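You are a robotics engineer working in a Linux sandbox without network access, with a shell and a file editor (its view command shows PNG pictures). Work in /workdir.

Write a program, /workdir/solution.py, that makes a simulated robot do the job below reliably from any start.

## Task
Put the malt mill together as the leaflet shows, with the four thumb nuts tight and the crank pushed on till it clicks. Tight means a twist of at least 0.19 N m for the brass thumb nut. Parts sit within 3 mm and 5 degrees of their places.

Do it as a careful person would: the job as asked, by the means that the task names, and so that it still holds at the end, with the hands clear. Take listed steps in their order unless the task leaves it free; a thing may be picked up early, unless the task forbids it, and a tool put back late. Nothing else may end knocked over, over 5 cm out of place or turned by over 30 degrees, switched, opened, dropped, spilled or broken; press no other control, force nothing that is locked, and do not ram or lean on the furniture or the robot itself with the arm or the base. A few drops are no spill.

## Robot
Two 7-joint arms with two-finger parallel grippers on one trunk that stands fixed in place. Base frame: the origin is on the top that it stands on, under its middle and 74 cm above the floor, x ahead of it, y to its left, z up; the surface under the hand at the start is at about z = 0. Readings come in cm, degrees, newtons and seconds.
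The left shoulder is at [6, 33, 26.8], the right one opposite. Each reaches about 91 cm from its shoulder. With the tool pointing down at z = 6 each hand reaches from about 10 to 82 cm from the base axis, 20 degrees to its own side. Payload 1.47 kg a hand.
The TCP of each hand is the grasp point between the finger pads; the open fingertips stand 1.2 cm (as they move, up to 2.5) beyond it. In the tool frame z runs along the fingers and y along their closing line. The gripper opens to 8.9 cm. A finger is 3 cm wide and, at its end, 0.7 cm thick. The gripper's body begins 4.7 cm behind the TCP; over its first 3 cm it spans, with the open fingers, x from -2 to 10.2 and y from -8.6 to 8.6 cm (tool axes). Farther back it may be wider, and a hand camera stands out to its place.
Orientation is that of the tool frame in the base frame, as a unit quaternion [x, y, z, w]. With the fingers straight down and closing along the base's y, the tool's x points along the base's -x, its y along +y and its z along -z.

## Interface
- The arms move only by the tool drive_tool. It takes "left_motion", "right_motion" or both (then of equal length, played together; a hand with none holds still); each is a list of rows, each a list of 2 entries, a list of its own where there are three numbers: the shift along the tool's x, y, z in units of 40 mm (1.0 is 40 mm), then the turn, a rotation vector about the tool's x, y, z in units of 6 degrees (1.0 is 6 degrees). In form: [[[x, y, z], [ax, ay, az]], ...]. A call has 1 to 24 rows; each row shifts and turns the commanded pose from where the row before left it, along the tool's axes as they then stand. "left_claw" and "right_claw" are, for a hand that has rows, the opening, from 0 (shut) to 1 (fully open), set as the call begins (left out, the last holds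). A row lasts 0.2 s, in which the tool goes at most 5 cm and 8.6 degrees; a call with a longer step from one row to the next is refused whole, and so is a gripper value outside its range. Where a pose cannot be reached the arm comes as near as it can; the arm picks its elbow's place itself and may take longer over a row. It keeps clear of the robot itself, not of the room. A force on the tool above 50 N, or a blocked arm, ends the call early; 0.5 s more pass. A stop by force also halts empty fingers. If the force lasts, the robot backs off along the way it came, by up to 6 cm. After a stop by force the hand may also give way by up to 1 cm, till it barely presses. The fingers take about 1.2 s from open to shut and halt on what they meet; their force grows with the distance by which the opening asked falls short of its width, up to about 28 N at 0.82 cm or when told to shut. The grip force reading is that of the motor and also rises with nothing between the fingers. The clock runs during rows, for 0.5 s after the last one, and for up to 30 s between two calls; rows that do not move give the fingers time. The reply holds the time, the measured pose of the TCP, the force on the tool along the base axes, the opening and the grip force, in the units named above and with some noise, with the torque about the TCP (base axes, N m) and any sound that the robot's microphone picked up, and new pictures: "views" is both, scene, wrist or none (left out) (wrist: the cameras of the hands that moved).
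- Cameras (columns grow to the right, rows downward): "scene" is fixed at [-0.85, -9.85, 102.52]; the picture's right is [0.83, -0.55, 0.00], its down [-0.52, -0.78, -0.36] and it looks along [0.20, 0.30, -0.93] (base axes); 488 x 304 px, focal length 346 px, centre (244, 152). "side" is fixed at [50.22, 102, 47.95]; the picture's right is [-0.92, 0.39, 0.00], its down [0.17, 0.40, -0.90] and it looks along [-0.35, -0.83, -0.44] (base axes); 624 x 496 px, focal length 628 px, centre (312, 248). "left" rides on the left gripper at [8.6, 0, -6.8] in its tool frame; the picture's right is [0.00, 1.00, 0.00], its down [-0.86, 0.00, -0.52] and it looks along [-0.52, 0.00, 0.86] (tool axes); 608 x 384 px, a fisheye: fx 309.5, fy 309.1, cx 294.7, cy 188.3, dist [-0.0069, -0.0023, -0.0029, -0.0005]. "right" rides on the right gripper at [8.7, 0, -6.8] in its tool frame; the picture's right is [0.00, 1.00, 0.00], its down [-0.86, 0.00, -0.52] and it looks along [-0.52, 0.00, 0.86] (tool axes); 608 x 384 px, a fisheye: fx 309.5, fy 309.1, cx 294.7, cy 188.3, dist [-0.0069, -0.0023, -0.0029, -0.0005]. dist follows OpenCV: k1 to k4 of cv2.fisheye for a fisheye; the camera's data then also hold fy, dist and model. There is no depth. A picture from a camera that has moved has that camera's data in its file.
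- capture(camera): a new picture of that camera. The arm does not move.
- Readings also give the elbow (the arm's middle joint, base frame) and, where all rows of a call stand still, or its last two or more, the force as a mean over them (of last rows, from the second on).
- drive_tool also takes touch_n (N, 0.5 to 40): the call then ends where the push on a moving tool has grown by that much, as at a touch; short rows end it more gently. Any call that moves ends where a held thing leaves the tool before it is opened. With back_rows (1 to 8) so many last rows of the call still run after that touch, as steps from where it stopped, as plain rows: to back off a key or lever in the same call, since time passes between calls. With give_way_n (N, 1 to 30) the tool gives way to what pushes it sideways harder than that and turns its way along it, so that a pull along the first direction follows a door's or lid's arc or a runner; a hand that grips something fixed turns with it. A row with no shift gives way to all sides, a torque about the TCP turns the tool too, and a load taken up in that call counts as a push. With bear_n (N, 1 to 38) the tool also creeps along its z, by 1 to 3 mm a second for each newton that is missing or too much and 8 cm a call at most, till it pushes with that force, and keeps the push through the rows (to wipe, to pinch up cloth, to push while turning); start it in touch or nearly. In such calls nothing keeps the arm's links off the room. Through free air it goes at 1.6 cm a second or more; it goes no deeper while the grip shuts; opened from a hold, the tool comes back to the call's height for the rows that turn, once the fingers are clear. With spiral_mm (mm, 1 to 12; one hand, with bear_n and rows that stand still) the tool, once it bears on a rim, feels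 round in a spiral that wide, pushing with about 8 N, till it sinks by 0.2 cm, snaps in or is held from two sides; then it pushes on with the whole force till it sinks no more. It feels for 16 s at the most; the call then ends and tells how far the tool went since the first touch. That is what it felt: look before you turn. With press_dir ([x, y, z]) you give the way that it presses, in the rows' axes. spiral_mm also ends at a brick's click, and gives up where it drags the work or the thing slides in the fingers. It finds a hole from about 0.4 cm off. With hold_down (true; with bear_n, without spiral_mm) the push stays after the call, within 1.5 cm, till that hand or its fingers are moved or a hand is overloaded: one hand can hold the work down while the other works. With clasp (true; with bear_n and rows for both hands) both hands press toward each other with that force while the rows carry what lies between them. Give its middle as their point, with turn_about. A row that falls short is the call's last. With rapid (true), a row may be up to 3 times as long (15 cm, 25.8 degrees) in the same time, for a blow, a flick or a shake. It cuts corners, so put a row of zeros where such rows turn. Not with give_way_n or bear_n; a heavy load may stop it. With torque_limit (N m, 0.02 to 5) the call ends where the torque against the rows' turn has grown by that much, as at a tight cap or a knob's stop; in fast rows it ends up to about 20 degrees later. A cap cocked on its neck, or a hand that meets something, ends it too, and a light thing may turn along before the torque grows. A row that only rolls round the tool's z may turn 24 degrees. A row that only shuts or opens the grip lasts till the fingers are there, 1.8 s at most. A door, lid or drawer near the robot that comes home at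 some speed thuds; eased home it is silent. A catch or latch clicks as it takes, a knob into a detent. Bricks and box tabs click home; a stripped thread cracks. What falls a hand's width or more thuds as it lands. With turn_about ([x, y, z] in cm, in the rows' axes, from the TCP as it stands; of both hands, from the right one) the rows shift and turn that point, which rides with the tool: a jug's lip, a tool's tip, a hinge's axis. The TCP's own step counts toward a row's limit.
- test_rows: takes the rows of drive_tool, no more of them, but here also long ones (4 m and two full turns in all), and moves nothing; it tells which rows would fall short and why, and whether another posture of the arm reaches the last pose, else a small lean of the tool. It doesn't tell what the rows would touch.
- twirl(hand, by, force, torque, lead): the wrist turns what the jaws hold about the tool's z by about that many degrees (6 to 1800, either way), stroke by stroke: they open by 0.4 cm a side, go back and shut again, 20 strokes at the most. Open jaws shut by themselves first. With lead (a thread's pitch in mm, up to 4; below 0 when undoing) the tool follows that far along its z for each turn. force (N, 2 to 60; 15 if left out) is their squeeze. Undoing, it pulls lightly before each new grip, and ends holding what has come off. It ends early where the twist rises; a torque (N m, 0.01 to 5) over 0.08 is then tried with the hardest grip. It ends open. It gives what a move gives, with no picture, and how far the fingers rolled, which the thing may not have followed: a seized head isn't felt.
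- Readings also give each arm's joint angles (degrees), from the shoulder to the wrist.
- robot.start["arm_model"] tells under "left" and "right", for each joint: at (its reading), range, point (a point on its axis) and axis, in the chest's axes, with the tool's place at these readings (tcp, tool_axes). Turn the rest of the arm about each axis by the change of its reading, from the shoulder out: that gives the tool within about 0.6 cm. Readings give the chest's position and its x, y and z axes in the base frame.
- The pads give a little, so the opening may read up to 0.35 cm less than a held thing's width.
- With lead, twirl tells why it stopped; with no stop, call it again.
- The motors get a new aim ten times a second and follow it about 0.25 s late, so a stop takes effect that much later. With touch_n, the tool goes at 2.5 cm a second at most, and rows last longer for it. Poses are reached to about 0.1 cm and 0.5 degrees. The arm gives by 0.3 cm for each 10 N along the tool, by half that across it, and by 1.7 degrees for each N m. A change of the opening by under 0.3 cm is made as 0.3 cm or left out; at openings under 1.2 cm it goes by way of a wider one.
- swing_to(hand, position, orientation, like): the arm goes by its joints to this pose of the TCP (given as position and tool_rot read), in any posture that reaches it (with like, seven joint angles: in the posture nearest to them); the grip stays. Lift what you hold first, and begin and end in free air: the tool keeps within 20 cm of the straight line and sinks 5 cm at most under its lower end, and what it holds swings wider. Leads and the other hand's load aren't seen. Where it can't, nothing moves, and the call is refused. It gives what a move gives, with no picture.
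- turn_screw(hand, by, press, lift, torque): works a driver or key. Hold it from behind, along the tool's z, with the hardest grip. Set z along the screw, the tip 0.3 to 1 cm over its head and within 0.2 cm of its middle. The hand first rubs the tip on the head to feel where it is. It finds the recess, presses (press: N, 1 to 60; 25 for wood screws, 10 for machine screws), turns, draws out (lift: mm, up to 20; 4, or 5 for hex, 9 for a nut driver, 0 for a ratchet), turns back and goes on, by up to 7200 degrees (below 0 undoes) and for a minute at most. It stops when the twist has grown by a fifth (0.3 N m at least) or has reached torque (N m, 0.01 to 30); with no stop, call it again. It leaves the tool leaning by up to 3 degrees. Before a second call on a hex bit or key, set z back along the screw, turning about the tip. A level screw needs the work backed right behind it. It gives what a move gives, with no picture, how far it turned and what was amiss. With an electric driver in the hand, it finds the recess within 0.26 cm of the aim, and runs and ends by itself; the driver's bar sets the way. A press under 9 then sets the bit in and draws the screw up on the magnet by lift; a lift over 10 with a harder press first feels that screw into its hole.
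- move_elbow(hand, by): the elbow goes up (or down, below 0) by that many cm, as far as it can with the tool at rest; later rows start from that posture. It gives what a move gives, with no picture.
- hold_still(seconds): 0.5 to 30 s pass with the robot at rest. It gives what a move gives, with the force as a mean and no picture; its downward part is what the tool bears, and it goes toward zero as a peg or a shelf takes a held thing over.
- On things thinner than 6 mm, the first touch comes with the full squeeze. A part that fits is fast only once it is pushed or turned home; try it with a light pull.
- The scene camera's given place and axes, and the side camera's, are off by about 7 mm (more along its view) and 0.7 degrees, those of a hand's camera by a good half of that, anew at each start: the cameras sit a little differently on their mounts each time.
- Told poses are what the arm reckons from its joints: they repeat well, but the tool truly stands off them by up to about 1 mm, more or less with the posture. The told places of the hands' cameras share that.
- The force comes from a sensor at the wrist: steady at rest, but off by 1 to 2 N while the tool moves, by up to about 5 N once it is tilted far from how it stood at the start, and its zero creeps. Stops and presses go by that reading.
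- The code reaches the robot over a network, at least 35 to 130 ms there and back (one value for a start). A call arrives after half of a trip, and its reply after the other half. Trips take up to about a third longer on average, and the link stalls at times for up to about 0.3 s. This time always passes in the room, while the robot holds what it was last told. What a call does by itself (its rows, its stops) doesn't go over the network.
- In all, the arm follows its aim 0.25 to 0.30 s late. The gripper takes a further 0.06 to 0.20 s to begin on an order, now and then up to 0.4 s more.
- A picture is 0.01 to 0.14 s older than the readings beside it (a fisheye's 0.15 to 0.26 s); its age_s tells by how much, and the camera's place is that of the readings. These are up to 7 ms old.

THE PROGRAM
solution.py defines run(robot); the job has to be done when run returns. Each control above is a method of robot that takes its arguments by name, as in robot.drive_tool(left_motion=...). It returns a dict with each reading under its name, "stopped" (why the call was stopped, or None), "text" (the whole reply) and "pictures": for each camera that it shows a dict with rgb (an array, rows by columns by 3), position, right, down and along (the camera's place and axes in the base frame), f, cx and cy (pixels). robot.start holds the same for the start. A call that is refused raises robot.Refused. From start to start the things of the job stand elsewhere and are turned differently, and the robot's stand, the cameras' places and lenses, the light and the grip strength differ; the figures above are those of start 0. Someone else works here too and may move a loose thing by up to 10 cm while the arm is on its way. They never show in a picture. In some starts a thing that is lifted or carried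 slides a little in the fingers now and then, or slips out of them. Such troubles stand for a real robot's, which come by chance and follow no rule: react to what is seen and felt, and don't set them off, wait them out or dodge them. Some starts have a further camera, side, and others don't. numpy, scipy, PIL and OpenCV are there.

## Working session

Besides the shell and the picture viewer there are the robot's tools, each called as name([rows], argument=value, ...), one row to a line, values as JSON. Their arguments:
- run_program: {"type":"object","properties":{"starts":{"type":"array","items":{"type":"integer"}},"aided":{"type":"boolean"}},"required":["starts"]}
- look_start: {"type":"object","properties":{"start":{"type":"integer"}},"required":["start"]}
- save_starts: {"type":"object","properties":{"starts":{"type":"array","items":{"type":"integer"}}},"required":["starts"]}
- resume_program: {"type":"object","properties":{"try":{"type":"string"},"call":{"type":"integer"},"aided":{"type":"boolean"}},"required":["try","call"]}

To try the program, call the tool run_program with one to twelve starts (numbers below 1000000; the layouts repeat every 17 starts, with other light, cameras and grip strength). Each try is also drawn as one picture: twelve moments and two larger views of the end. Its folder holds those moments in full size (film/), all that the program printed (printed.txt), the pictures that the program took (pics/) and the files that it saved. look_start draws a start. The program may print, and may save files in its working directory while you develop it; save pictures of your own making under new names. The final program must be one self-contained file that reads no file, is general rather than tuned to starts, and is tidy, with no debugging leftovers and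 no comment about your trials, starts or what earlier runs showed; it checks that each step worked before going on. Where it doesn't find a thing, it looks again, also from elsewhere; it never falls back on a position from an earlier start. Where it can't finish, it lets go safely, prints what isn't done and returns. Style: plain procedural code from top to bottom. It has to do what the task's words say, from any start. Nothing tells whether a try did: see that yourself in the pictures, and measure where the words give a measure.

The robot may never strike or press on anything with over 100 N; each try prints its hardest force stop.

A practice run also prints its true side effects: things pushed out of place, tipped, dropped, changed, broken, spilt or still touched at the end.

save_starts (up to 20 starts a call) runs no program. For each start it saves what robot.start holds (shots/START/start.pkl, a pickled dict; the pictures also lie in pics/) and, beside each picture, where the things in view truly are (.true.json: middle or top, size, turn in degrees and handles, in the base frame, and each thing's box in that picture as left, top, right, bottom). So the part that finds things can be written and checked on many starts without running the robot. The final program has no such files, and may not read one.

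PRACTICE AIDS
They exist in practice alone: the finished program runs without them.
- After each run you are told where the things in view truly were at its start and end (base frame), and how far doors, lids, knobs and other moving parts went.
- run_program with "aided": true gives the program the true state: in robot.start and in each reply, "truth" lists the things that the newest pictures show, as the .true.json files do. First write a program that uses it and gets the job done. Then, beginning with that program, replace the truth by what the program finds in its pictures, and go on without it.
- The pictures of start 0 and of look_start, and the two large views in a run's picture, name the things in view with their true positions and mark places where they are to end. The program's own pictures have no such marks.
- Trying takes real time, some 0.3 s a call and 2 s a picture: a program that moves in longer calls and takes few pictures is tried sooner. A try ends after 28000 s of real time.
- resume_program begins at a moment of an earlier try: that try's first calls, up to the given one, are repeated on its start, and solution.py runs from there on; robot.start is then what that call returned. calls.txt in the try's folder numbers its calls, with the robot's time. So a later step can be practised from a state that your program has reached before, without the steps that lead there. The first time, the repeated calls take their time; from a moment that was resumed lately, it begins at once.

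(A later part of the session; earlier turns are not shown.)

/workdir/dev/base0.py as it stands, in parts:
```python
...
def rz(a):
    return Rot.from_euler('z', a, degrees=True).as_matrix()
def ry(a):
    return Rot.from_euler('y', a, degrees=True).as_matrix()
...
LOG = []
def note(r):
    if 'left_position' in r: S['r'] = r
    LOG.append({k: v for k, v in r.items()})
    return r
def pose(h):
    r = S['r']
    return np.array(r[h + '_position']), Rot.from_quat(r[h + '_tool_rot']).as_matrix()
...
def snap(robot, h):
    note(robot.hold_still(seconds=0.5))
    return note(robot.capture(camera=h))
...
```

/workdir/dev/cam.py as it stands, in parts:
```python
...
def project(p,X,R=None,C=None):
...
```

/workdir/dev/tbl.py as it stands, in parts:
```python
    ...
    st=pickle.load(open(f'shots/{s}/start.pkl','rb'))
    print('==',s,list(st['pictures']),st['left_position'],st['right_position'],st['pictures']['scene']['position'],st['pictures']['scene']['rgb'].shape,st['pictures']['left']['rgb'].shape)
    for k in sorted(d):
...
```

View /workdir/v/a.png

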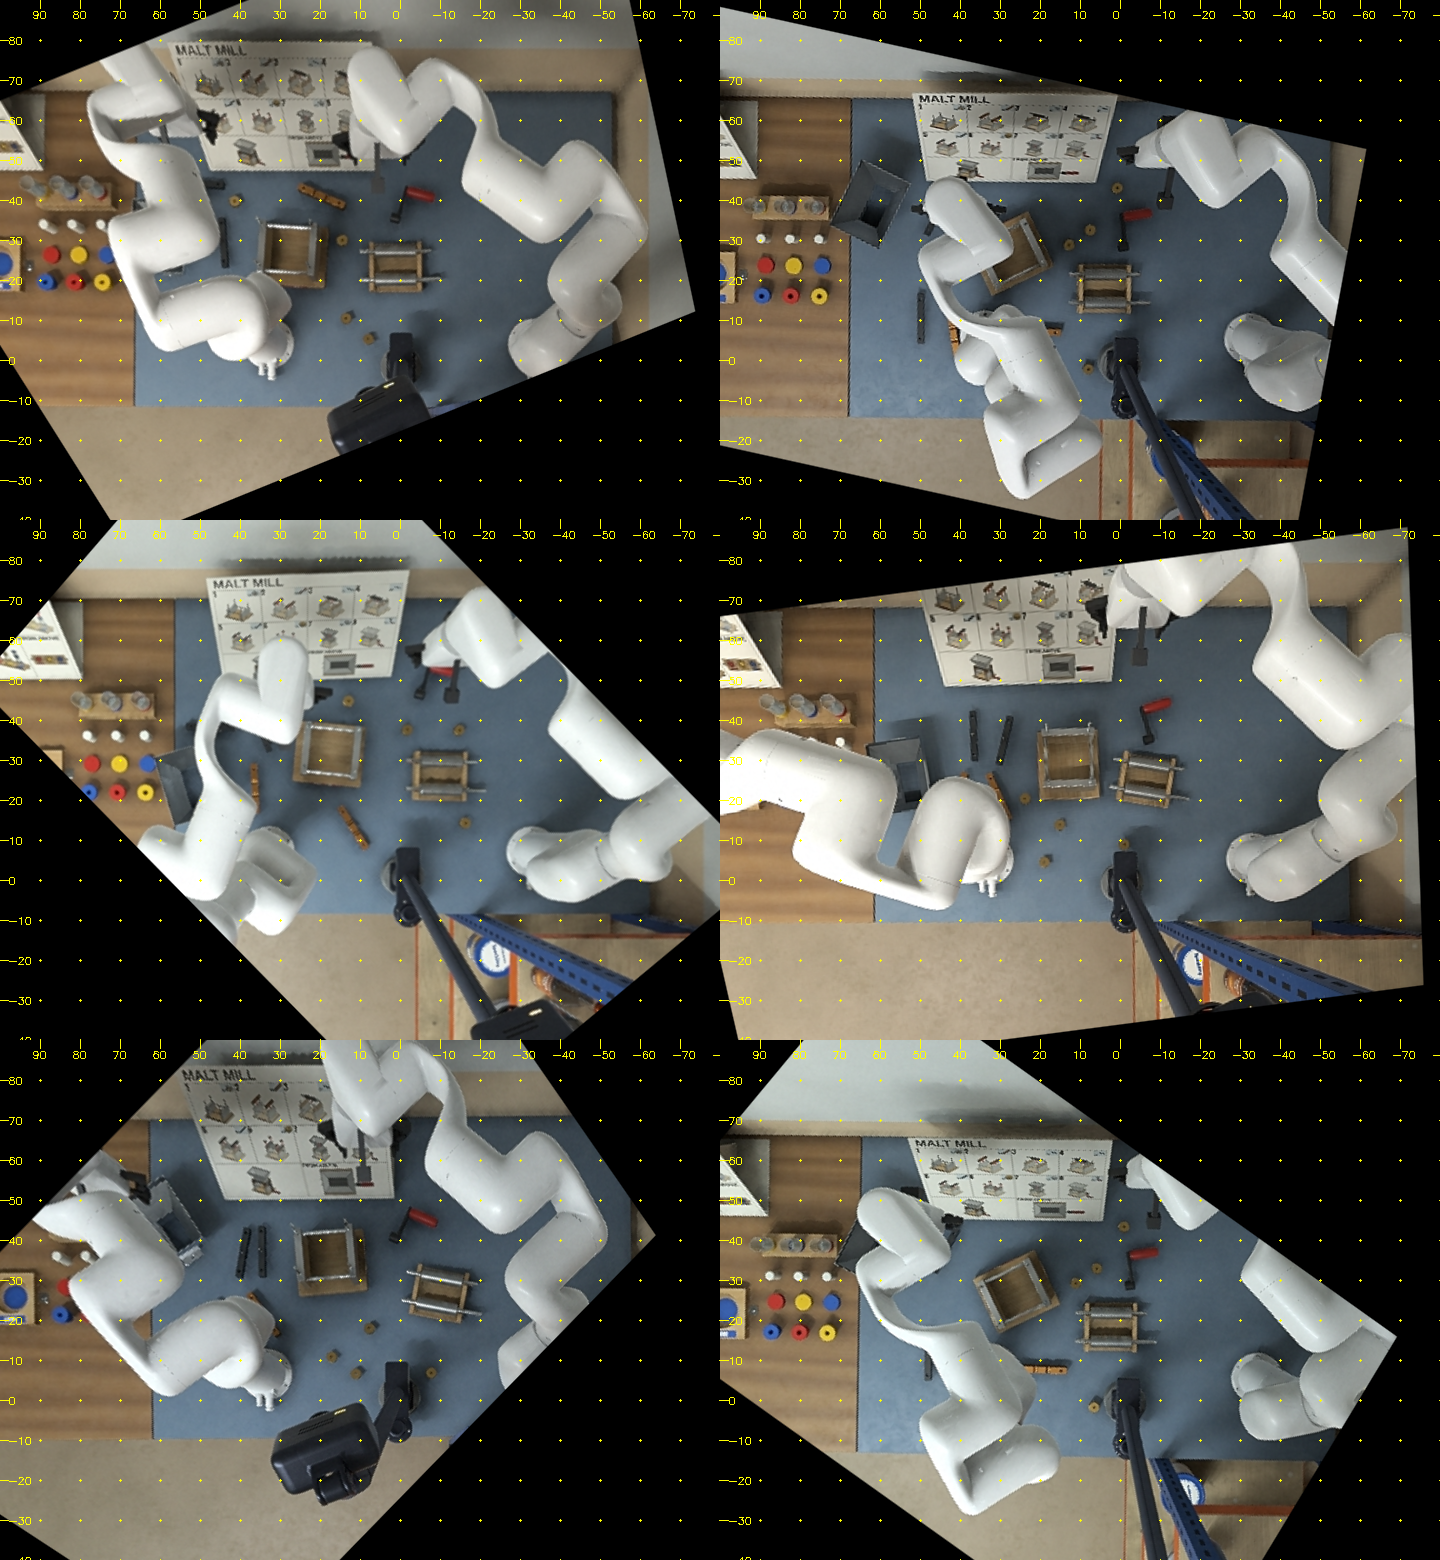

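```bash
cd /workdir; cat > dev/kin.py <<'E'
import numpy as np
from scipy.spatial.transform import Rotation as Rot
def axrot(i,a):
    a=np.radians(np.asarray(a,float)); c,s=np.cos(a),np.sin(a)
    R=np.zeros(a.shape+(3,3)); j,k=(i+1)%3,(i+2)%3
    R[...,i,i]=1; R[...,j,j]=c; R[...,k,k]=c; R[...,k,j]=s; R[...,j,k]=-s
    return R
rx=lambda a:axrot(0,a); ry=lambda a:axrot(1,a); rz=lambda a:axrot(2,a)
DOWN=np.diag([-1.,1,-1])
SH={'left':np.array([6,33,26.8]),'right':np.array([6,-33,26.8])}
SG={'left':np.array([-1,1,-1,1,-1,1,-1.]),'right':np.ones(7)}
OFF=np.array([[0,0,0],[0,0,0],[0,0,0],[5.25,0,29.3],[-7.75,0,34.25],[0,0,0],[-7.6,0,0.]])
def fk(h,q):
    q=np.asarray(q,float)*SG[h]
    R=np.broadcast_to(np.eye(3),q.shape[:-1]+(3,3)); p=np.broadcast_to(SH[h],q.shape[:-1]+(3,))
    Rs=[];ps=[]
    for i in range(7):
        p=p+R@OFF[i]; R=R@axrot(2-i%2,q[...,i]); Rs.append(R); ps.append(p)
    ps.append(p+R[...,2]*24.68); Rs.append(R@rz(180))
    return np.stack(ps,-2),np.stack(Rs,-3)
E
cat > dev/t2.py <<'E'
import sys; sys.path.insert(0,'dev')
from cam import *; from kin import *
CAP=[(0,(0,0,-26),(0,0,-10),4.8),(0,(0,0,-10),(0,2,0),4.8),(1,(0,1,0),(0,9,0),4.8),(1,(0,9,0),(0,7,7),4.8),(1,(0,7,7),(0,0,14),4.8),(2,(0,0,14),(2,0,23),4.8),(2,(2,0,23),(5.25,0,29.3),4.6),
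 (3,(0,0,0),(0,-8.5,0),4.5),(3,(0,-8.5,0),(-7.75,-7,8),4.5),(3,(-7.75,-7,8),(-7.75,0,13),4.3),(3,(-7.75,0,13),(-7.75,0,20),4.0),(4,(0,0,-14),(0,6,-5),3.5),(4,(0,6,-5),(0,5,0),3.8),(5,(0,5,0),(0,-2,0),3.8),(5,(0,0,0),(-7.6,0,0),4.0),(6,(0,0,-2),(0,0,9),4.0)]
def draw(im,p,h,q,S=2):
    P,R=fk(h,q)
    for i,a,b,r in CAP:
        for t in (0,1):
            X=P[i]+R[i]@(np.array(a)*(1-t)+np.array(b)*t)
            uv=project(p,X)*S; d=(X-p['position'])@p['along']
            if d>5: cv2.circle(im,tuple(int(v) for v in uv),int(r*p['f']/d*S),[(0,0,255),(0,160,0),(255,0,0),(0,128,255),(255,0,255),(200,200,0),(0,0,0)][i],1)
if __name__=='__main__':
  ims=[]
  for s,c in ((4,'side'),(1,'side'),(8,'scene'),(7,'scene'),(14,'scene'),(8,'side')):
    st=pickle.load(open(f'shots/{s}/start.pkl','rb')); p=st['pictures'][c]
    S=900/p['rgb'].shape[1]
    im=cv2.resize(p['rgb'][...,::-1],None,fx=S,fy=S)
    for h in('left','right'):
        draw(im,p,h,st[h+'_joint angles'],S)
        P,R=fk(h,st[h+'_joint angles']); print(P[7]-st[h+'_position'],P[3]-st[h+'_elbow'])
    o=np.zeros((620,900,3),np.uint8); o[:min(620,len(im))]=im[:620]; ims.append(o)
  cv2.imwrite('v/a.png',np.vstack([np.hstack(ims[i:i+2]) for i in (0,2,4)]))
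E
python3 dev/t2.py | head -4
```

```text
[-0.00548601  0.02898811  0.01502552] [-0.00884707 -0.02893065 -0.03189283]
[ 0.01439559 -0.05861874 -0.0107577 ] [ 0.02490685  0.01093473 -0.00768082]
[ 0.00187423  0.00410318 -0.01792673] [ 0.01317354  0.00828554 -0.0032646 ]
[-0.02029446  0.02034322 -0.0124931 ] [-0.03132063 -0.01190416  0.02766571]
```

View /workdir/v/a.png

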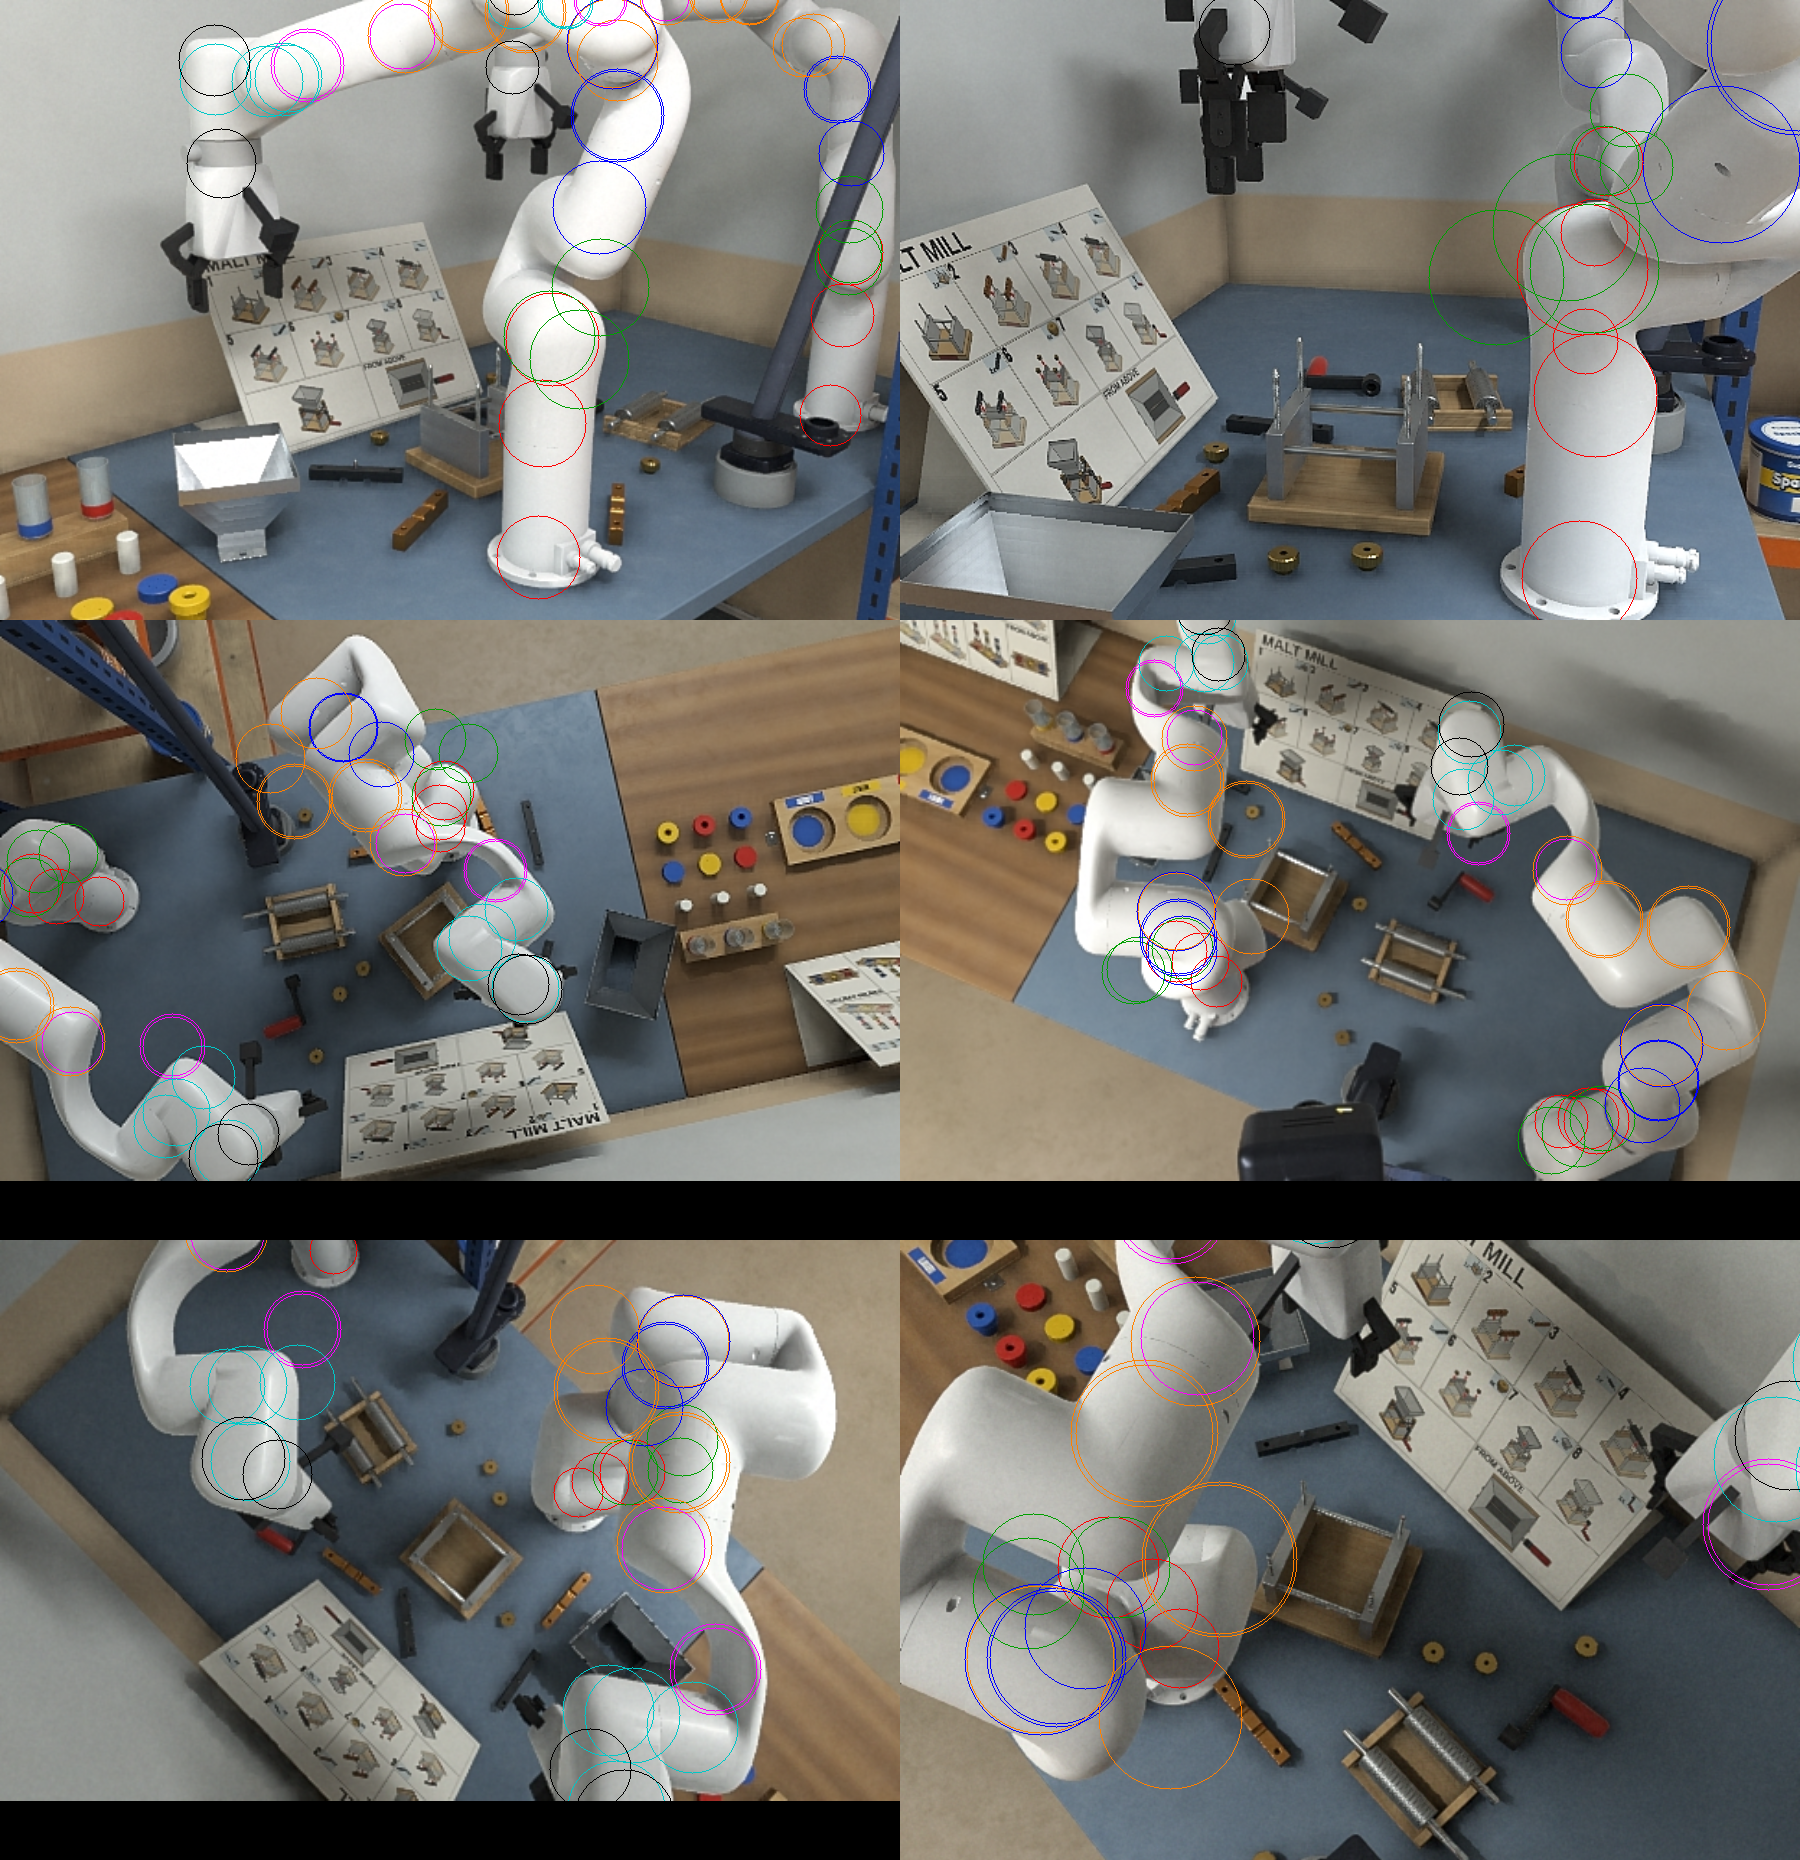

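```bash
cd /workdir; cat > dev/carve.py <<'E'
import sys,glob; sys.path.insert(0,'dev')
from cam import *; from kin import *
views=[]
for f in glob.glob('shots/*/start.pkl'):
    st=pickle.load(open(f,'rb'))
    for c in('scene','side'):
        if c in st['pictures']: views.append((st['pictures'][c],{h:st[h+'_joint angles'] for h in SH}))
def notarm(p):
    im=cv2.GaussianBlur(p['rgb'].astype(np.float32),(0,0),1)
    v=im.mean(-1); w=im[(v>np.percentile(v,93))&(im.max(-1)<252)]
    w=w.mean(0) if len(w)>50 else np.ones(3)*240
    n=im/w; sat=(n.max(-1)-n.min(-1))/(n.max(-1)+1e-3)
    return cv2.erode(((sat>0.17)|(n.max(-1)<0.2)).astype(np.uint8),np.ones((2,2)))
ms=[notarm(p) for p,_ in views]
box={0:(-15,15,-15,15,-27,10),1:(-15,15,-15,15,-8,22),2:(-12,18,-15,15,10,38),3:(-18,12,-18,12,-8,24),4:(-15,15,-15,15,-18,8),5:(-18,12,-15,15,-10,14)}
out=[]
for i,b in box.items():
    ax=[np.arange(b[2*k],b[2*k+1],0.5) for k in range(3)]
    G=np.stack(np.meshgrid(*ax,indexing='ij'),-1); no=np.zeros(G.shape[:3]); n=no+0
    for (p,q),m in zip(views,ms):
        for h in SH:
            P,R=fk(h,q[h]); g=G*[1,1 if h=='right' else -1,1]
            uv=np.rint(project(p,g@R[i].T+P[i])).astype(int)
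            ok=(uv[...,0]>=0)&(uv[...,1]>=0)&(uv[...,0]<m.shape[1])&(uv[...,1]<m.shape[0])
            n+=ok; no[ok]+=m[uv[ok][:,1],uv[ok][:,0]]
    V=(no<=0.07*n)&(n>5)
    col=[]
    for a,(u,w) in((0,(1,2)),(1,(0,2))):
        im=np.zeros((40*8,30*8,3),np.uint8); t=cv2.resize((np.minimum(V.sum(a),20).T[::-1]*12).astype(np.uint8),None,fx=4,fy=4,interpolation=0); im[:t.shape[0],:t.shape[1]]=t[...,None]
        for v in range(-30,40,5):
            x=(v-b[2*u])*8; y=(b[5]-v)*8
            cv2.line(im,(x,0),(x,320),(0,0,200) if v==0 else (0,90,0)); cv2.line(im,(0,y),(240,y),(0,0,200) if v==0 else (0,90,0)); cv2.putText(im,str(v),(2,y),0,0.35,(0,255,255))
        cv2.putText(im,f'L{i} '+'xyz'[u],(150,15),0,0.5,(0,255,255)); col.append(im)
    out.append(np.vstack(col))
cv2.imwrite('v/a.png',np.hstack(out))
E
time python3 dev/carve.py
```

```text
real	0m10.027s
user	0m9.030s
sys	0m0.740s
```

View /workdir/v/a.png

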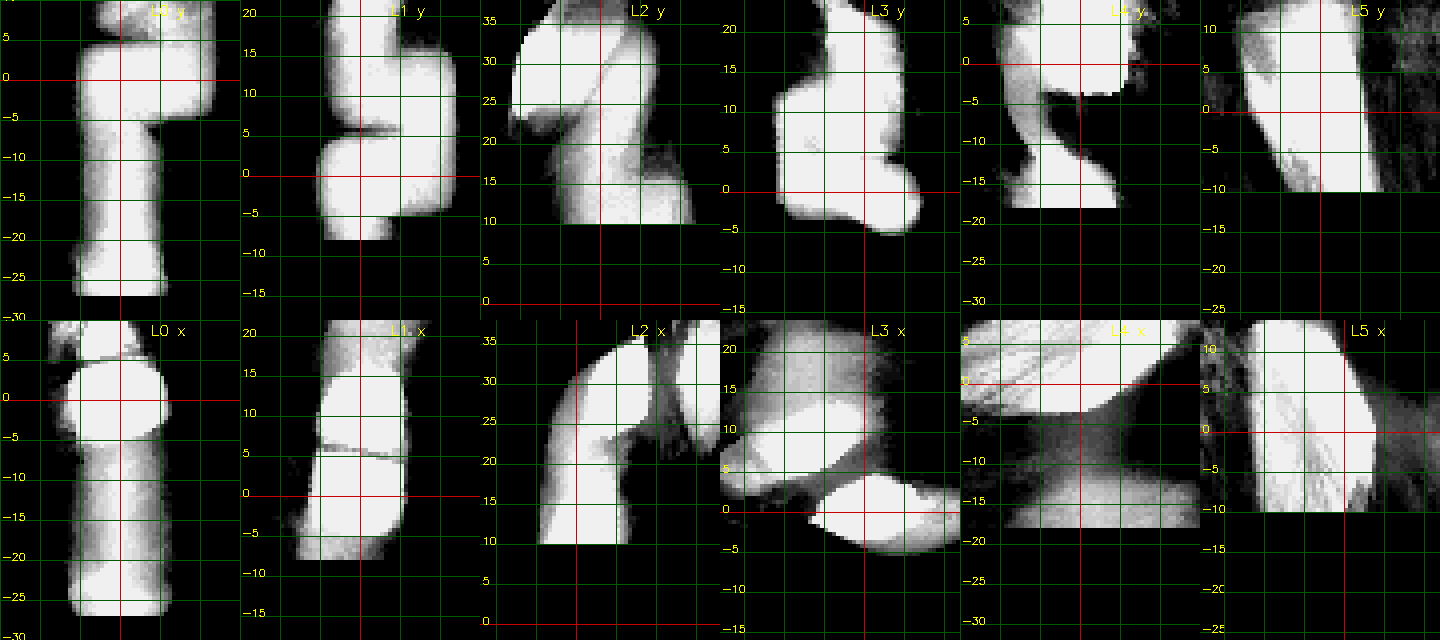

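```bash
cd /workdir; cat >> dev/kin.py <<'E'
LO=np.array([-175,-116,-175,-3,-175,-95,-175.]); HI=np.array([175,118,175,181,175,178,175.])
wrap=lambda a:(a+180)%360-180
def ik(h,p,R,q7=None,margin=3):
    if q7 is None: q7=np.arange(-170,171,2.)
    q7=np.asarray(q7,float)*SG[h][6]
    R6=R@rz(180-q7); w=p-R6@np.array([-7.6,0,24.68])-SH[h]
    c=((w*w).sum(-1)-29.7666**2-35.1159**2)/(2*29.7666*35.1159)
    ok=abs(c)<1; q7,R6,w,c=q7[ok],R6[ok],w[ok],c[ok]
    q4=22.909+np.degrees(np.arccos(c))
    w4=ry(-q4)@OFF[3]+OFF[4]; w6=np.einsum('nji,nj->ni',R6,w)
    s=-w6[:,1]/w4[:,0]; ok=abs(s)<1
    q7,R6,q4,w4,w6,s=[np.concatenate([v[ok]]*2) for v in(q7,R6,q4,w4,w6,s)]
    q5=np.degrees(np.arcsin(s)); n=len(s)//2; q5[n:]=180-q5[n:]
    q6=np.degrees(np.arctan2(w4[:,0]*np.cos(np.radians(q5)),w4[:,2])-np.arctan2(w6[:,0],w6[:,2]))
    M=R6@ry(-q6)@rz(-q5)@ry(-q4)
    q2=np.degrees(np.arccos(np.clip(M[:,2,2],-1,1))); q1=np.degrees(np.arctan2(M[:,1,2],M[:,0,2])); q3=np.degrees(np.arctan2(M[:,2,1],-M[:,2,0]))
    Q=np.stack([q1,q2,q3,q4,q5,q6,q7],-1); Q=np.concatenate([Q,Q*[1,-1,1,1,1,1,1]+[180,0,180,0,0,0,0]])*SG[h]
    Q[:,[0,2,4,5]]=wrap(Q[:,[0,2,4,5]])
    return Q[((Q>LO+margin)&(Q<HI-margin)).all(1)]
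def jac(h,q):
    P,R=fk(h,q); A=np.array([R[i][:,2-i%2]*SG[h][i] for i in range(7)])
    return np.vstack([np.cross(A,P[7]-P[:7]).T/100,A.T]),P[7],R[7]
def follow(h,q,p,R,n=40):
    q=np.array(q,float); _,p0,R0=jac(h,q); rv=Rot.from_matrix(R@R0.T).as_rotvec(); out=[]
    for t in np.arange(1,n+1)/n:
        for _ in range(2):
            J,pc,Rc=jac(h,q)
            e=np.r_[(p0+(p-p0)*t-pc)/100,Rot.from_matrix(Rot.from_rotvec(rv*t).as_matrix()@R0@Rc.T).as_rotvec()]
            q=q+np.degrees(J.T@np.linalg.solve(J@J.T+1e-5*np.eye(6),e))
        out.append(q)
    return np.array(out)
E
cat > dev/t3.py <<'E'
import sys,pickle; sys.path.insert(0,'dev')
from kin import *
np.set_printoptions(precision=1,suppress=True,linewidth=150)
L=[r for r in pickle.load(open('runs/005_start0/log.pkl','rb')) if 'left_position' in r]
for a,b in zip(L,L[1:]):
    for h in SH:
        p=np.array(b[h+'_position']); R=Rot.from_quat(b[h+'_tool_rot']).as_matrix()
        if np.linalg.norm(p-a[h+'_position'])>2:
            q=follow(h,a[h+'_joint angles'],p,R)[-1]; Q=ik(h,p,R,[b[h+'_joint angles'][6]],-1)
            print(h,np.array(b[h+'_joint angles']),q-b[h+'_joint angles'],abs(Q-b[h+'_joint angles']).max(1).min() if len(Q) else None)
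E
python3 dev/t3.py
```

```text
left [-29.6 -21.4  34.  135.2  15.   43.7 175.5] [ 5.6  1.2 -5.   0.1 -3.3 -0.5  2.5] 0.26958396786733374
left [-41.6 -30.   -0.8 126.2  -0.3  83.4 137.4] [ 0.5  0.  -0.4  0.  -0.2 -0.   0.2] 0.03838547511010404
right [  36.7   24.2   11.4   85.6  -22.3   58.6 -123.5] [ 0.6 -0.1 -0.8  0.   0.4 -0.2 -0.2] 0.11018953227151229
right [  38.9   24.7   10.4  103.4  -29.4   42.  -112.1] [ 0.5 -0.1 -0.6 -0.   0.4 -0.1 -0.3] 0.1354545285287756
right [  28.3   -1.2   15.7  106.6    0.3   74.4 -136. ] [ 1.3 -0.  -1.2  0.1 -0.1  0.  -0. ] 1.3224602258074007
right [  26.     9.7   13.8  130.5   -3.6   40.1 -137.5] [ 0.5 -0.  -0.5  0.   0.2  0.  -0.1] 0.0341263410904844
right [ 49.1  22.7   1.1 112.7  -9.9  57.4 -24.5] [-1.7  0.   1.8 -0.1 -0.8  0.1  0.7] 0.25562820605867964
right [ 37.  -11.1  -3.  124.9  -0.7  66.9 -84.8] [ 2.  -0.1 -1.8  0.1 -0.4 -0.   0.4] 0.3768807663063285
right [  51.3  -16.8   -8.8  147.4    9.1   60.7 -142. ] [-2.1  0.1  2.1  0.   0.6  0.1 -0.5] 0.2765041284620118
right [  49.2   -4.1  -15.4  131.3   15.6   78.2 -152.5] [-0.  -0.   0.1  0.1 -0.  -0.1  0. ] 0.6646327229972488
right [  44.7  -18.8  -15.5  162.3    6.6   53.5 -154.1] [ 0.2 -0.2 -0.4  0.1 -0.1 -0.1  0.2] 0.35656463186624876
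right [  76.4  -38.4  -39.2  170.8  -29.1   50.7 -174. ] [-21.8   5.7  26.6   1.1  21.1  -4.6 -15.5] 0.25644142623757205
right [ 175.3  -67.5  -91.5  130.1  -73.4   74.5 -136.8] [-65.6  78.9  57.    6.2  84.8 -39.8 -56.5] 0.13059879875956426
right [ 160.1  -54.1  -68.1  106.9  -49.1   97.1 -128.7] [ 0.1 -0.4  0.3  0.  -0.3  0.3  0.3] 0.146969383584036
right [ 115.3   26.   -60.5   97.5   23.5   70.6 -130.6] [ 69.7 -74.1 -33.7  -2.5 -72.   13.2  46.7] 0.14583277662441674
right [  -5.3   55.1   94.2   99.   -54.8   88.5 -175.2] [ 107.3  -38.8 -142.4    3.8   67.9  -21.6  -44.7] 0.05838099462043811
right [  48.2   65.9   62.5   20.6  -46.5  125.1 -156.7] [-1.8 -0.4  2.3  3.  -0.8 -0.6  1.3] None
right [ -75.8   50.7  131.1  128.1  -35.8   90.6 -111.8] [ 167.3   20.3  -84.2 -210.2  -73.    42.5  -73.6] 0.12273566317921336
left [-31.5 -15.   26.6 150.5   7.   53.  168.8] [ 0.5  0.1 -0.4 -0.1 -0.2  0.1  0.2] 0.26635190689207633
left [-36.2 -42.5   7.6 148.5   5.5  74.  148.3] [ 0.4  0.  -0.3  0.  -0.2  0.   0.3] 0.08579172299896243
left [-63.6 -11.   29.8 125.2   4.9  74.6 175.5] [ 17.7   1.3 -16.6  -0.   -3.   -0.1   2.9] 0.5319424909544139
left [-59.1 -20.   28.3 155.3  13.7  43.2 169.8] [-0.5 -0.1  0.6  0.   0.4  0.  -0.3] 0.2642925326361123
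left [-142.7 -100.    53.8  129.8   76.9  129.5  175.1] [ 74.2  79.8 -20.9   8.  -57.2 -68.   45. ] 0.19232226269372177
left [-133.4 -104.1   39.7  140.    56.7  131.6  170.3] [-0.1 -0.1 -0.1 -0.   0.1  0.1  0. ] 0.1629406372663027
left [-127.5 -113.6   41.2  150.9   56.   136.5  175.1] [ 0.1  0.1  0.1  0.   0.  -0.1 -0. ] 0.10997823362461645
```

```bash
cd /workdir; cat >> dev/base0.py <<'E'
import sys; sys.path.insert(0,'/workdir/dev')
from kin import ik, fk, wrap, SH
def natural(h,p,R):
    Q=ik(h,np.array(p,float),R,margin=8); q0=np.array(S['r'][h+'_joint angles'])
    P,_=fk(h,Q)
    c=abs(Q[:,2])*0.7+abs(Q[:,4])*0.3-P[:,3,2]*3+0.1*abs(Q-q0).sum(1)
    return Q[np.argmin(c)]
def swing(robot,h,p,R):
    q=natural(h,p,R); t=S['r']['t']
    try: r=note(robot.swing_to(hand=h,position=[float(v) for v in p],orientation=Rot.from_matrix(R).as_quat().tolist(),like=q.tolist()))
    except robot.Refused as e:
        print('refused',h,p,q.round(),e); return
    p1,R1=pose(h)
    print('swing',h,np.round(p,1),q.round(),'dq',(r[h+'_joint angles']-q).round(1),'err',(p1-p).round(2),np.degrees(Rot.from_matrix(R.T@R1).magnitude()).round(2),r['stopped'],'dt',round(r['t']-t,1))
    return r
def claw(robot,h,v):
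    return note(robot.drive_tool(**{h+'_motion':[[[0,0,0],[0,0,0]]],h+'_claw':v}))
E
cat dev/base0.py > solution.py; cat >> solution.py <<'E'
def run(robot):
    note(robot.start)
    try:
        swing(robot,'right',[35,-10,30],rz(0)@DOWN)
        r=swing(robot,'left',[35,14,44],rz(-90)@ry(-59)@DOWN); print(r['text'])
        snap(robot,'left')
        for v in (0.5,0.2,0):
            r=claw(robot,'right',v); print(v,r['right_finger_gap'],r['right_grip_force'],r['t']); snap(robot,'left'); note(robot.capture(camera='right'))
        swing(robot,'right',[35,-10,30],rz(-90)@DOWN)
        snap(robot,'left')
        for v in (0.2,0.35,0.5,0.75,1):
            r=claw(robot,'right',v); print(v,r['right_finger_gap'],r['right_grip_force'],r['t']); snap(robot,'left'); note(robot.capture(camera='right'))
        swing(robot,'right',[35,-10,30],rz(-180)@DOWN)
        snap(robot,'left')
        swing(robot,'right',[35,-10,30],rz(90)@DOWN)
        snap(robot,'left')
        swing(robot,'left',[30,45,35],rz(180)@DOWN)
        swing(robot,'right',[25,-10,30],rz(180)@DOWN)
        p0,R0=pose('right')
        for p in ([0,0,25],[-3,-5,40],[5,0,8],[8,0,3],[11,0,2],[6,20,30],[6,24,2],[30,-10,-5],[62,10,10],[30,-60,20],[25,-10,10]):
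            rows=[[(R0.T@(np.array(p)-p0)/4).tolist(),[0,0,0]]]
            print(p,robot.test_rows(right_motion=rows)['text'])
        swing(robot,'right',[0,0,25],rz(180)@DOWN)
        swing(robot,'right',[40,-10,30],rz(180)@DOWN)
        swing(robot,'right',[33,16.6,5],rz(180)@DOWN)
    finally:
        pickle.dump(LOG,open('log.pkl','wb'))
E
```

```text
(no output)
```

run_program(starts=[4])

```text
start 4: the program ran to its end; ended at 49 s after 61 calls; force stops 1, the hardest at 50 N; side effects: mill base is still touched; picture: runs/006_start4/film.png
truly, at the start (base frame, cm): mill frame middle [28.5, 20.1, 7.3], turned -93.0 degrees; bronze bearing block middle [6.5, 19.6, 1.1], turned -142.0 degrees; black bearing bar middle [37.0, 36.0, 1.4], turned -46.0 degrees; bronze bearing block middle [20.9, 38.3, 1.1], turned 25.0 degrees; black bearing bar middle [42.5, 10.0, 1.4], turned -31.0 degrees; long drive roller middle [18.2, -10.6, 2.2], turned -170.0 degrees; short idler roller middle [24.9, -8.2, 2.2], turned -170.0 degrees; grain hopper middle [34.4, 55.3, 5.0], turned 155.0 degrees; brass thumb nut middle [15.0, 25.2, 0.9], turned 175.0 degrees; brass thumb nut middle [44.2, 26.5, 0.9], turned -106.0 degrees; brass thumb nut middle [51.8, -3.8, 0.9], turned 4.0 degrees; brass thumb nut middle [12.6, 5.1, 0.9], turned -86.0 degrees; red handled crank middle [35.2, -9.4, 1.2], turned -2.0 degrees; red banded airlock middle [42.2, 68.5, 5.5], turned 90.0 degrees; white airlock bell middle [34.7, 68.5, 2.1], turned 90.0 degrees; blue banded airlock middle [42.2, 75.5, 5.5], turned 90.0 degrees
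truly, at the end (base frame, cm): mill frame middle [28.4, 20.0, 7.3], turned -93.0 degrees; bronze bearing block middle [6.5, 19.6, 1.1], turned -142.0 degrees; black bearing bar middle [37.0, 36.0, 1.4], turned -46.0 degrees; bronze bearing block middle [20.9, 38.3, 1.1], turned 25.0 degrees; black bearing bar middle [42.5, 10.0, 1.4], turned -31.0 degrees; long drive roller middle [18.2, -10.6, 2.2], turned -170.0 degrees; short idler roller middle [24.9, -8.2, 2.2], turned -170.0 degrees; grain hopper middle [34.4, 55.3, 5.0], turned 155.0 degrees; brass thumb nut middle [15.0, 25.2, 0.9], turned 175.0 degrees; brass thumb nut middle [44.2, 26.5, 0.9], turned -106.0 degrees; brass thumb nut middle [51.8, -3.8, 0.9], turned 4.0 degrees; brass thumb nut middle [12.6, 5.1, 0.9], turned -86.0 degrees; red handled crank middle [35.2, -9.4, 1.2], turned -2.0 degrees; mill leaflet middle [59.1, 22.0, 13.3], turned -90.0 degrees; roller cradle middle [21.4, -8.8, 1.1], turned -80.0 degrees; red banded airlock middle [42.2, 68.5, 5.5], turned 90.0 degrees
 [0.0, 0.0, 1.0]]
0.5 4.44 0.1 6.3
0.2 1.76 0.0 9.2
0 0.0 22.6 12.0
swing right [ 35 -10  30] [ 37. -21.   1. 126.   0.  75. -52.] dq [-1.1 -0.   0.9  0.1  0.5 -0.1 -0.3] err [-0.01 -0.01 -0.05] 0.23 None dt 2.9
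0.2 1.8 0.2 18.7
0.35 3.08 0.1 21.3
0.5 4.48 0.0 24.0
0.75 6.68 0.0 26.6
1 8.88 0.1 29.3
swing right [ 35 -10  30] [ 37. -21.   1. 126.   0.  75.  38.] dq [-2.6 -0.   2.2  0.   0.9 -0.1 -0.7] err [ 0.01  0.01 -0.01] 0.2 None dt 2.9
swing right [ 35 -10  30] [ 37. -21.   1. 126.   0.  75. 128.] dq [-3.7 -0.1  3.1  0.1  1.1 -0.1 -1.1] err [-0.01 -0.05 -0.03] 0.11 None dt 2.8
swing left [30 45 35] [-25. -41.  -1. 132.  -0.  89. -26.] dq [ 1.4 -0.1 -0.8  0.1 -0.6  0.   0.5] err [-0.07  0.03  0.  ] 0.28 None dt 3.1
swing right [ 25 -10  30] [ 50. -36.   1. 137.   0.  79.  50.] dq [ 0.6 -0.  -0.4  0.1 -0.2 -0.   0.2] err [-0.06  0.02 -0.02] 0.11 None dt 2.4
[0, 0, 25] right hand would fall short: row 1 (row 1: the arm would meet the robot's body; short by 1.4 cm and 0.0 degrees; no clear posture reaches the last pose from here; it does with the tool turned by [-11.0, 11.0, 0.0] degrees about the base axes)
[-3, -5, 40] every row is in reach
[5, 0, 8] right hand would fall short: row 1 (row 1: the arm would meet the robot's body; short by 1.0 cm and 0.0 degrees; no clear posture reaches the last pose from here; it does with the tool turned by [-11.0, 11.0, 0.0] degrees about the base axes)
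[8, 0, 3] every row is in reach
[11, 0, 2] every row is in reach
[6, 20, 30] right hand would fall short: row 1 (row 1: the arm would meet the other arm; short by 8.2 cm and 0.0 degrees; no clear posture reaches the last pose from here)
[6, 24, 2] right hand would fall short: row 1 (row 1: the arm would meet the other arm; short by 13.3 cm and 0.0 degrees; no clear posture reaches the last pose from here)
[30, -10, -5] every row is in reach
[62, 10, 10] every row is in reach
[30, -60, 20] every row is in reach
[25, -10, 10] every row is in reach
refused right [0, 0, 25] [100. -27.   1. 139.   0.  68. 100.] it found no way there; nothing moved
swing right [ 40 -10  30] [ 34. -13.   0. 119.   0.  74.  34.] dq [-0.9  0.2  0.7 -0.2  0.2  0.2 -0.2] err [0.06 0.02 0.02] 0.11 None dt 2.9
swing right [33.  16.6  5. ] [ 60.  31.   1. 105.  -1.  44.  62.] dq [-3.  -3.9 -0.1 -0.3  0.5  4.2 -3. ] err [ 2.5  -1.72  3.41] 0.68 stopped (right hand): the force on the tool passed its limit at 50 N (the readings are from after the stop); the commanded pose is now the measured one dt 1.8
```

```bash
cd /workdir; d=$(ls -d runs/*|tail -1); cut -c1-300 $d/printed.txt | grep -v "^right_\|^left_"; ls $d/pics/*png | xargs -n1 basename | tr '\n' ' '
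```

```text
swing right [ 35 -10  30] [  37.  -21.    1.  126.    0.   75. -142.] dq [ 0.4 -0.  -0.4  0.  -0.   0.   0.1] err [-0.01 -0.01  0.04] 0.16 None dt 1.6
swing left [35 14 44] [ -7. -37.   2. 133.  60.  92.  82.] dq [ 0.7 -0.  -0.4 -0.  -0.2 -0.3  0.1] err [0.02 0.02 0.  ] 0.12 None dt 2.0
t: 3.6
chest position: [-0.0, -0.01, 26.79]
chest axes: [[1.0, 0.0, 0.0], [0.0, 1.0, 0.0], [0.0, 0.0, 1.0]]
0.5 4.44 0.1 6.3
0.2 1.76 0.0 9.2
0 0.0 22.6 12.0
swing right [ 35 -10  30] [ 37. -21.   1. 126.   0.  75. -52.] dq [-1.1 -0.   0.9  0.1  0.5 -0.1 -0.3] err [-0.01 -0.01 -0.05] 0.23 None dt 2.9
0.2 1.8 0.2 18.7
0.35 3.08 0.1 21.3
0.5 4.48 0.0 24.0
0.75 6.68 0.0 26.6
1 8.88 0.1 29.3
swing right [ 35 -10  30] [ 37. -21.   1. 126.   0.  75.  38.] dq [-2.6 -0.   2.2  0.   0.9 -0.1 -0.7] err [ 0.01  0.01 -0.01] 0.2 None dt 2.9
swing right [ 35 -10  30] [ 37. -21.   1. 126.   0.  75. 128.] dq [-3.7 -0.1  3.1  0.1  1.1 -0.1 -1.1] err [-0.01 -0.05 -0.03] 0.11 None dt 2.8
swing left [30 45 35] [-25. -41.  -1. 132.  -0.  89. -26.] dq [ 1.4 -0.1 -0.8  0.1 -0.6  0.   0.5] err [-0.07  0.03  0.  ] 0.28 None dt 3.1
swing right [ 25 -10  30] [ 50. -36.   1. 137.   0.  79.  50.] dq [ 0.6 -0.  -0.4  0.1 -0.2 -0.   0.2] err [-0.06  0.02 -0.02] 0.11 None dt 2.4
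[0, 0, 25] right hand would fall short: row 1 (row 1: the arm would meet the robot's body; short by 1.4 cm and 0.0 degrees; no clear posture reaches the last pose from here; it does with the tool turned by [-11.0, 11.0, 0.0] degrees about the base axes)
[-3, -5, 40] every row is in reach
[5, 0, 8] right hand would fall short: row 1 (row 1: the arm would meet the robot's body; short by 1.0 cm and 0.0 degrees; no clear posture reaches the last pose from here; it does with the tool turned by [-11.0, 11.0, 0.0] degrees about the base axes)
[8, 0, 3] every row is in reach
[11, 0, 2] every row is in reach
[6, 20, 30] right hand would fall short: row 1 (row 1: the arm would meet the other arm; short by 8.2 cm and 0.0 degrees; no clear posture reaches the last pose from here)
[6, 24, 2] right hand would fall short: row 1 (row 1: the arm would meet the other arm; short by 13.3 cm and 0.0 degrees; no clear posture reaches the last pose from here)
[30, -10, -5] every row is in reach
[62, 10, 10] every row is in reach
[30, -60, 20] every row is in reach
[25, -10, 10] every row is in reach
refused right [0, 0, 25] [100. -27.   1. 139.   0.  68. 100.] it found no way there; nothing moved
swing right [ 40 -10  30] [ 34. -13.   0. 119.   0.  74.  34.] dq [-0.9  0.2  0.7 -0.2  0.2  0.2 -0.2] err [0.06 0.02 0.02] 0.11 None dt 2.9
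swing right [33.  16.6  5. ] [ 60.  31.   1. 105.  -1.  44.  62.] dq [-3.  -3.9 -0.1 -0.3  0.5  4.2 -3. ] err [ 2.5  -1.72  3.41] 0.68 stopped (right hand): the force on the tool passed its limit at 50 N (the readings are from after the stop); the commanded pose is now the measured one dt 1.8
000_left.png 000_right.png 000_scene.png 000_side.png 004_left.png 008_left.png 009_right.png 012_left.png 013_right.png 017_left.png 018_right.png 022_left.png 025_left.png 026_right.png 030_left.png 031_right.png 034_left.png 035_right.png 039_left.png 040_right.png 043_left.png 044_right.png 048_left.png 052_left.png 
```

```bash
cd /workdir; cat > dev/t4.py <<'E'
import sys,pickle; sys.path.insert(0,'dev')
from kin import *; from cam import *
L=pickle.load(open('runs/006_start4/log.pkl','rb'))
V=[]
for r in L[1:]:
    if 'left_position' in r: last=r
    if 'left' in r['pictures']: V.append((last,r['pictures']['left']))
print([(v[0]['right_finger_gap']) for v in V])
ims=[]
for k in (0,2,3,4,6,7,9,10):
    r,p=V[k]; P=np.array(r['right_position']); s=16
    xs=np.arange(-12,12,1/s); zs=np.arange(24,-3,-1/s)
    Z,X=np.meshgrid(zs,xs,indexing='ij')
    uv=project(p,P+np.stack([-X,0*X,Z],-1)).astype(np.float32)
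    im=cv2.remap(p['rgb'][...,::-1],uv[...,0],uv[...,1],cv2.INTER_CUBIC); im=(255*(im/255.)**0.55).astype(np.uint8)
    o=im.copy()
    for v in range(-12,25,2):
        cv2.line(o,((v+12)*s,0),((v+12)*s,999),(0,0,255) if v==0 else (0,255,0)); cv2.line(o,(0,(24-v)*s),(999,(24-v)*s),(0,0,255) if v==0 else (0,255,0))
    im=cv2.addWeighted(im,0.8,o,0.2,0)
    for v in range(-12,25,2): cv2.putText(im,str(v),(0,(24-v)*s),0,0.35,(0,0,255)); cv2.putText(im,str(v),((v+12)*s-4,10),0,0.35,(0,0,255))
    ims.append(im)
cv2.imwrite('v/a.png',np.vstack([np.hstack(ims[:4]),np.hstack(ims[4:])]))
E
python3 dev/t4.py
```

```text
[8.88, 4.44, 1.76, 0.0, 0.0, 1.8, 3.08, 4.48, 6.68, 8.88, 8.88, 8.88]
```

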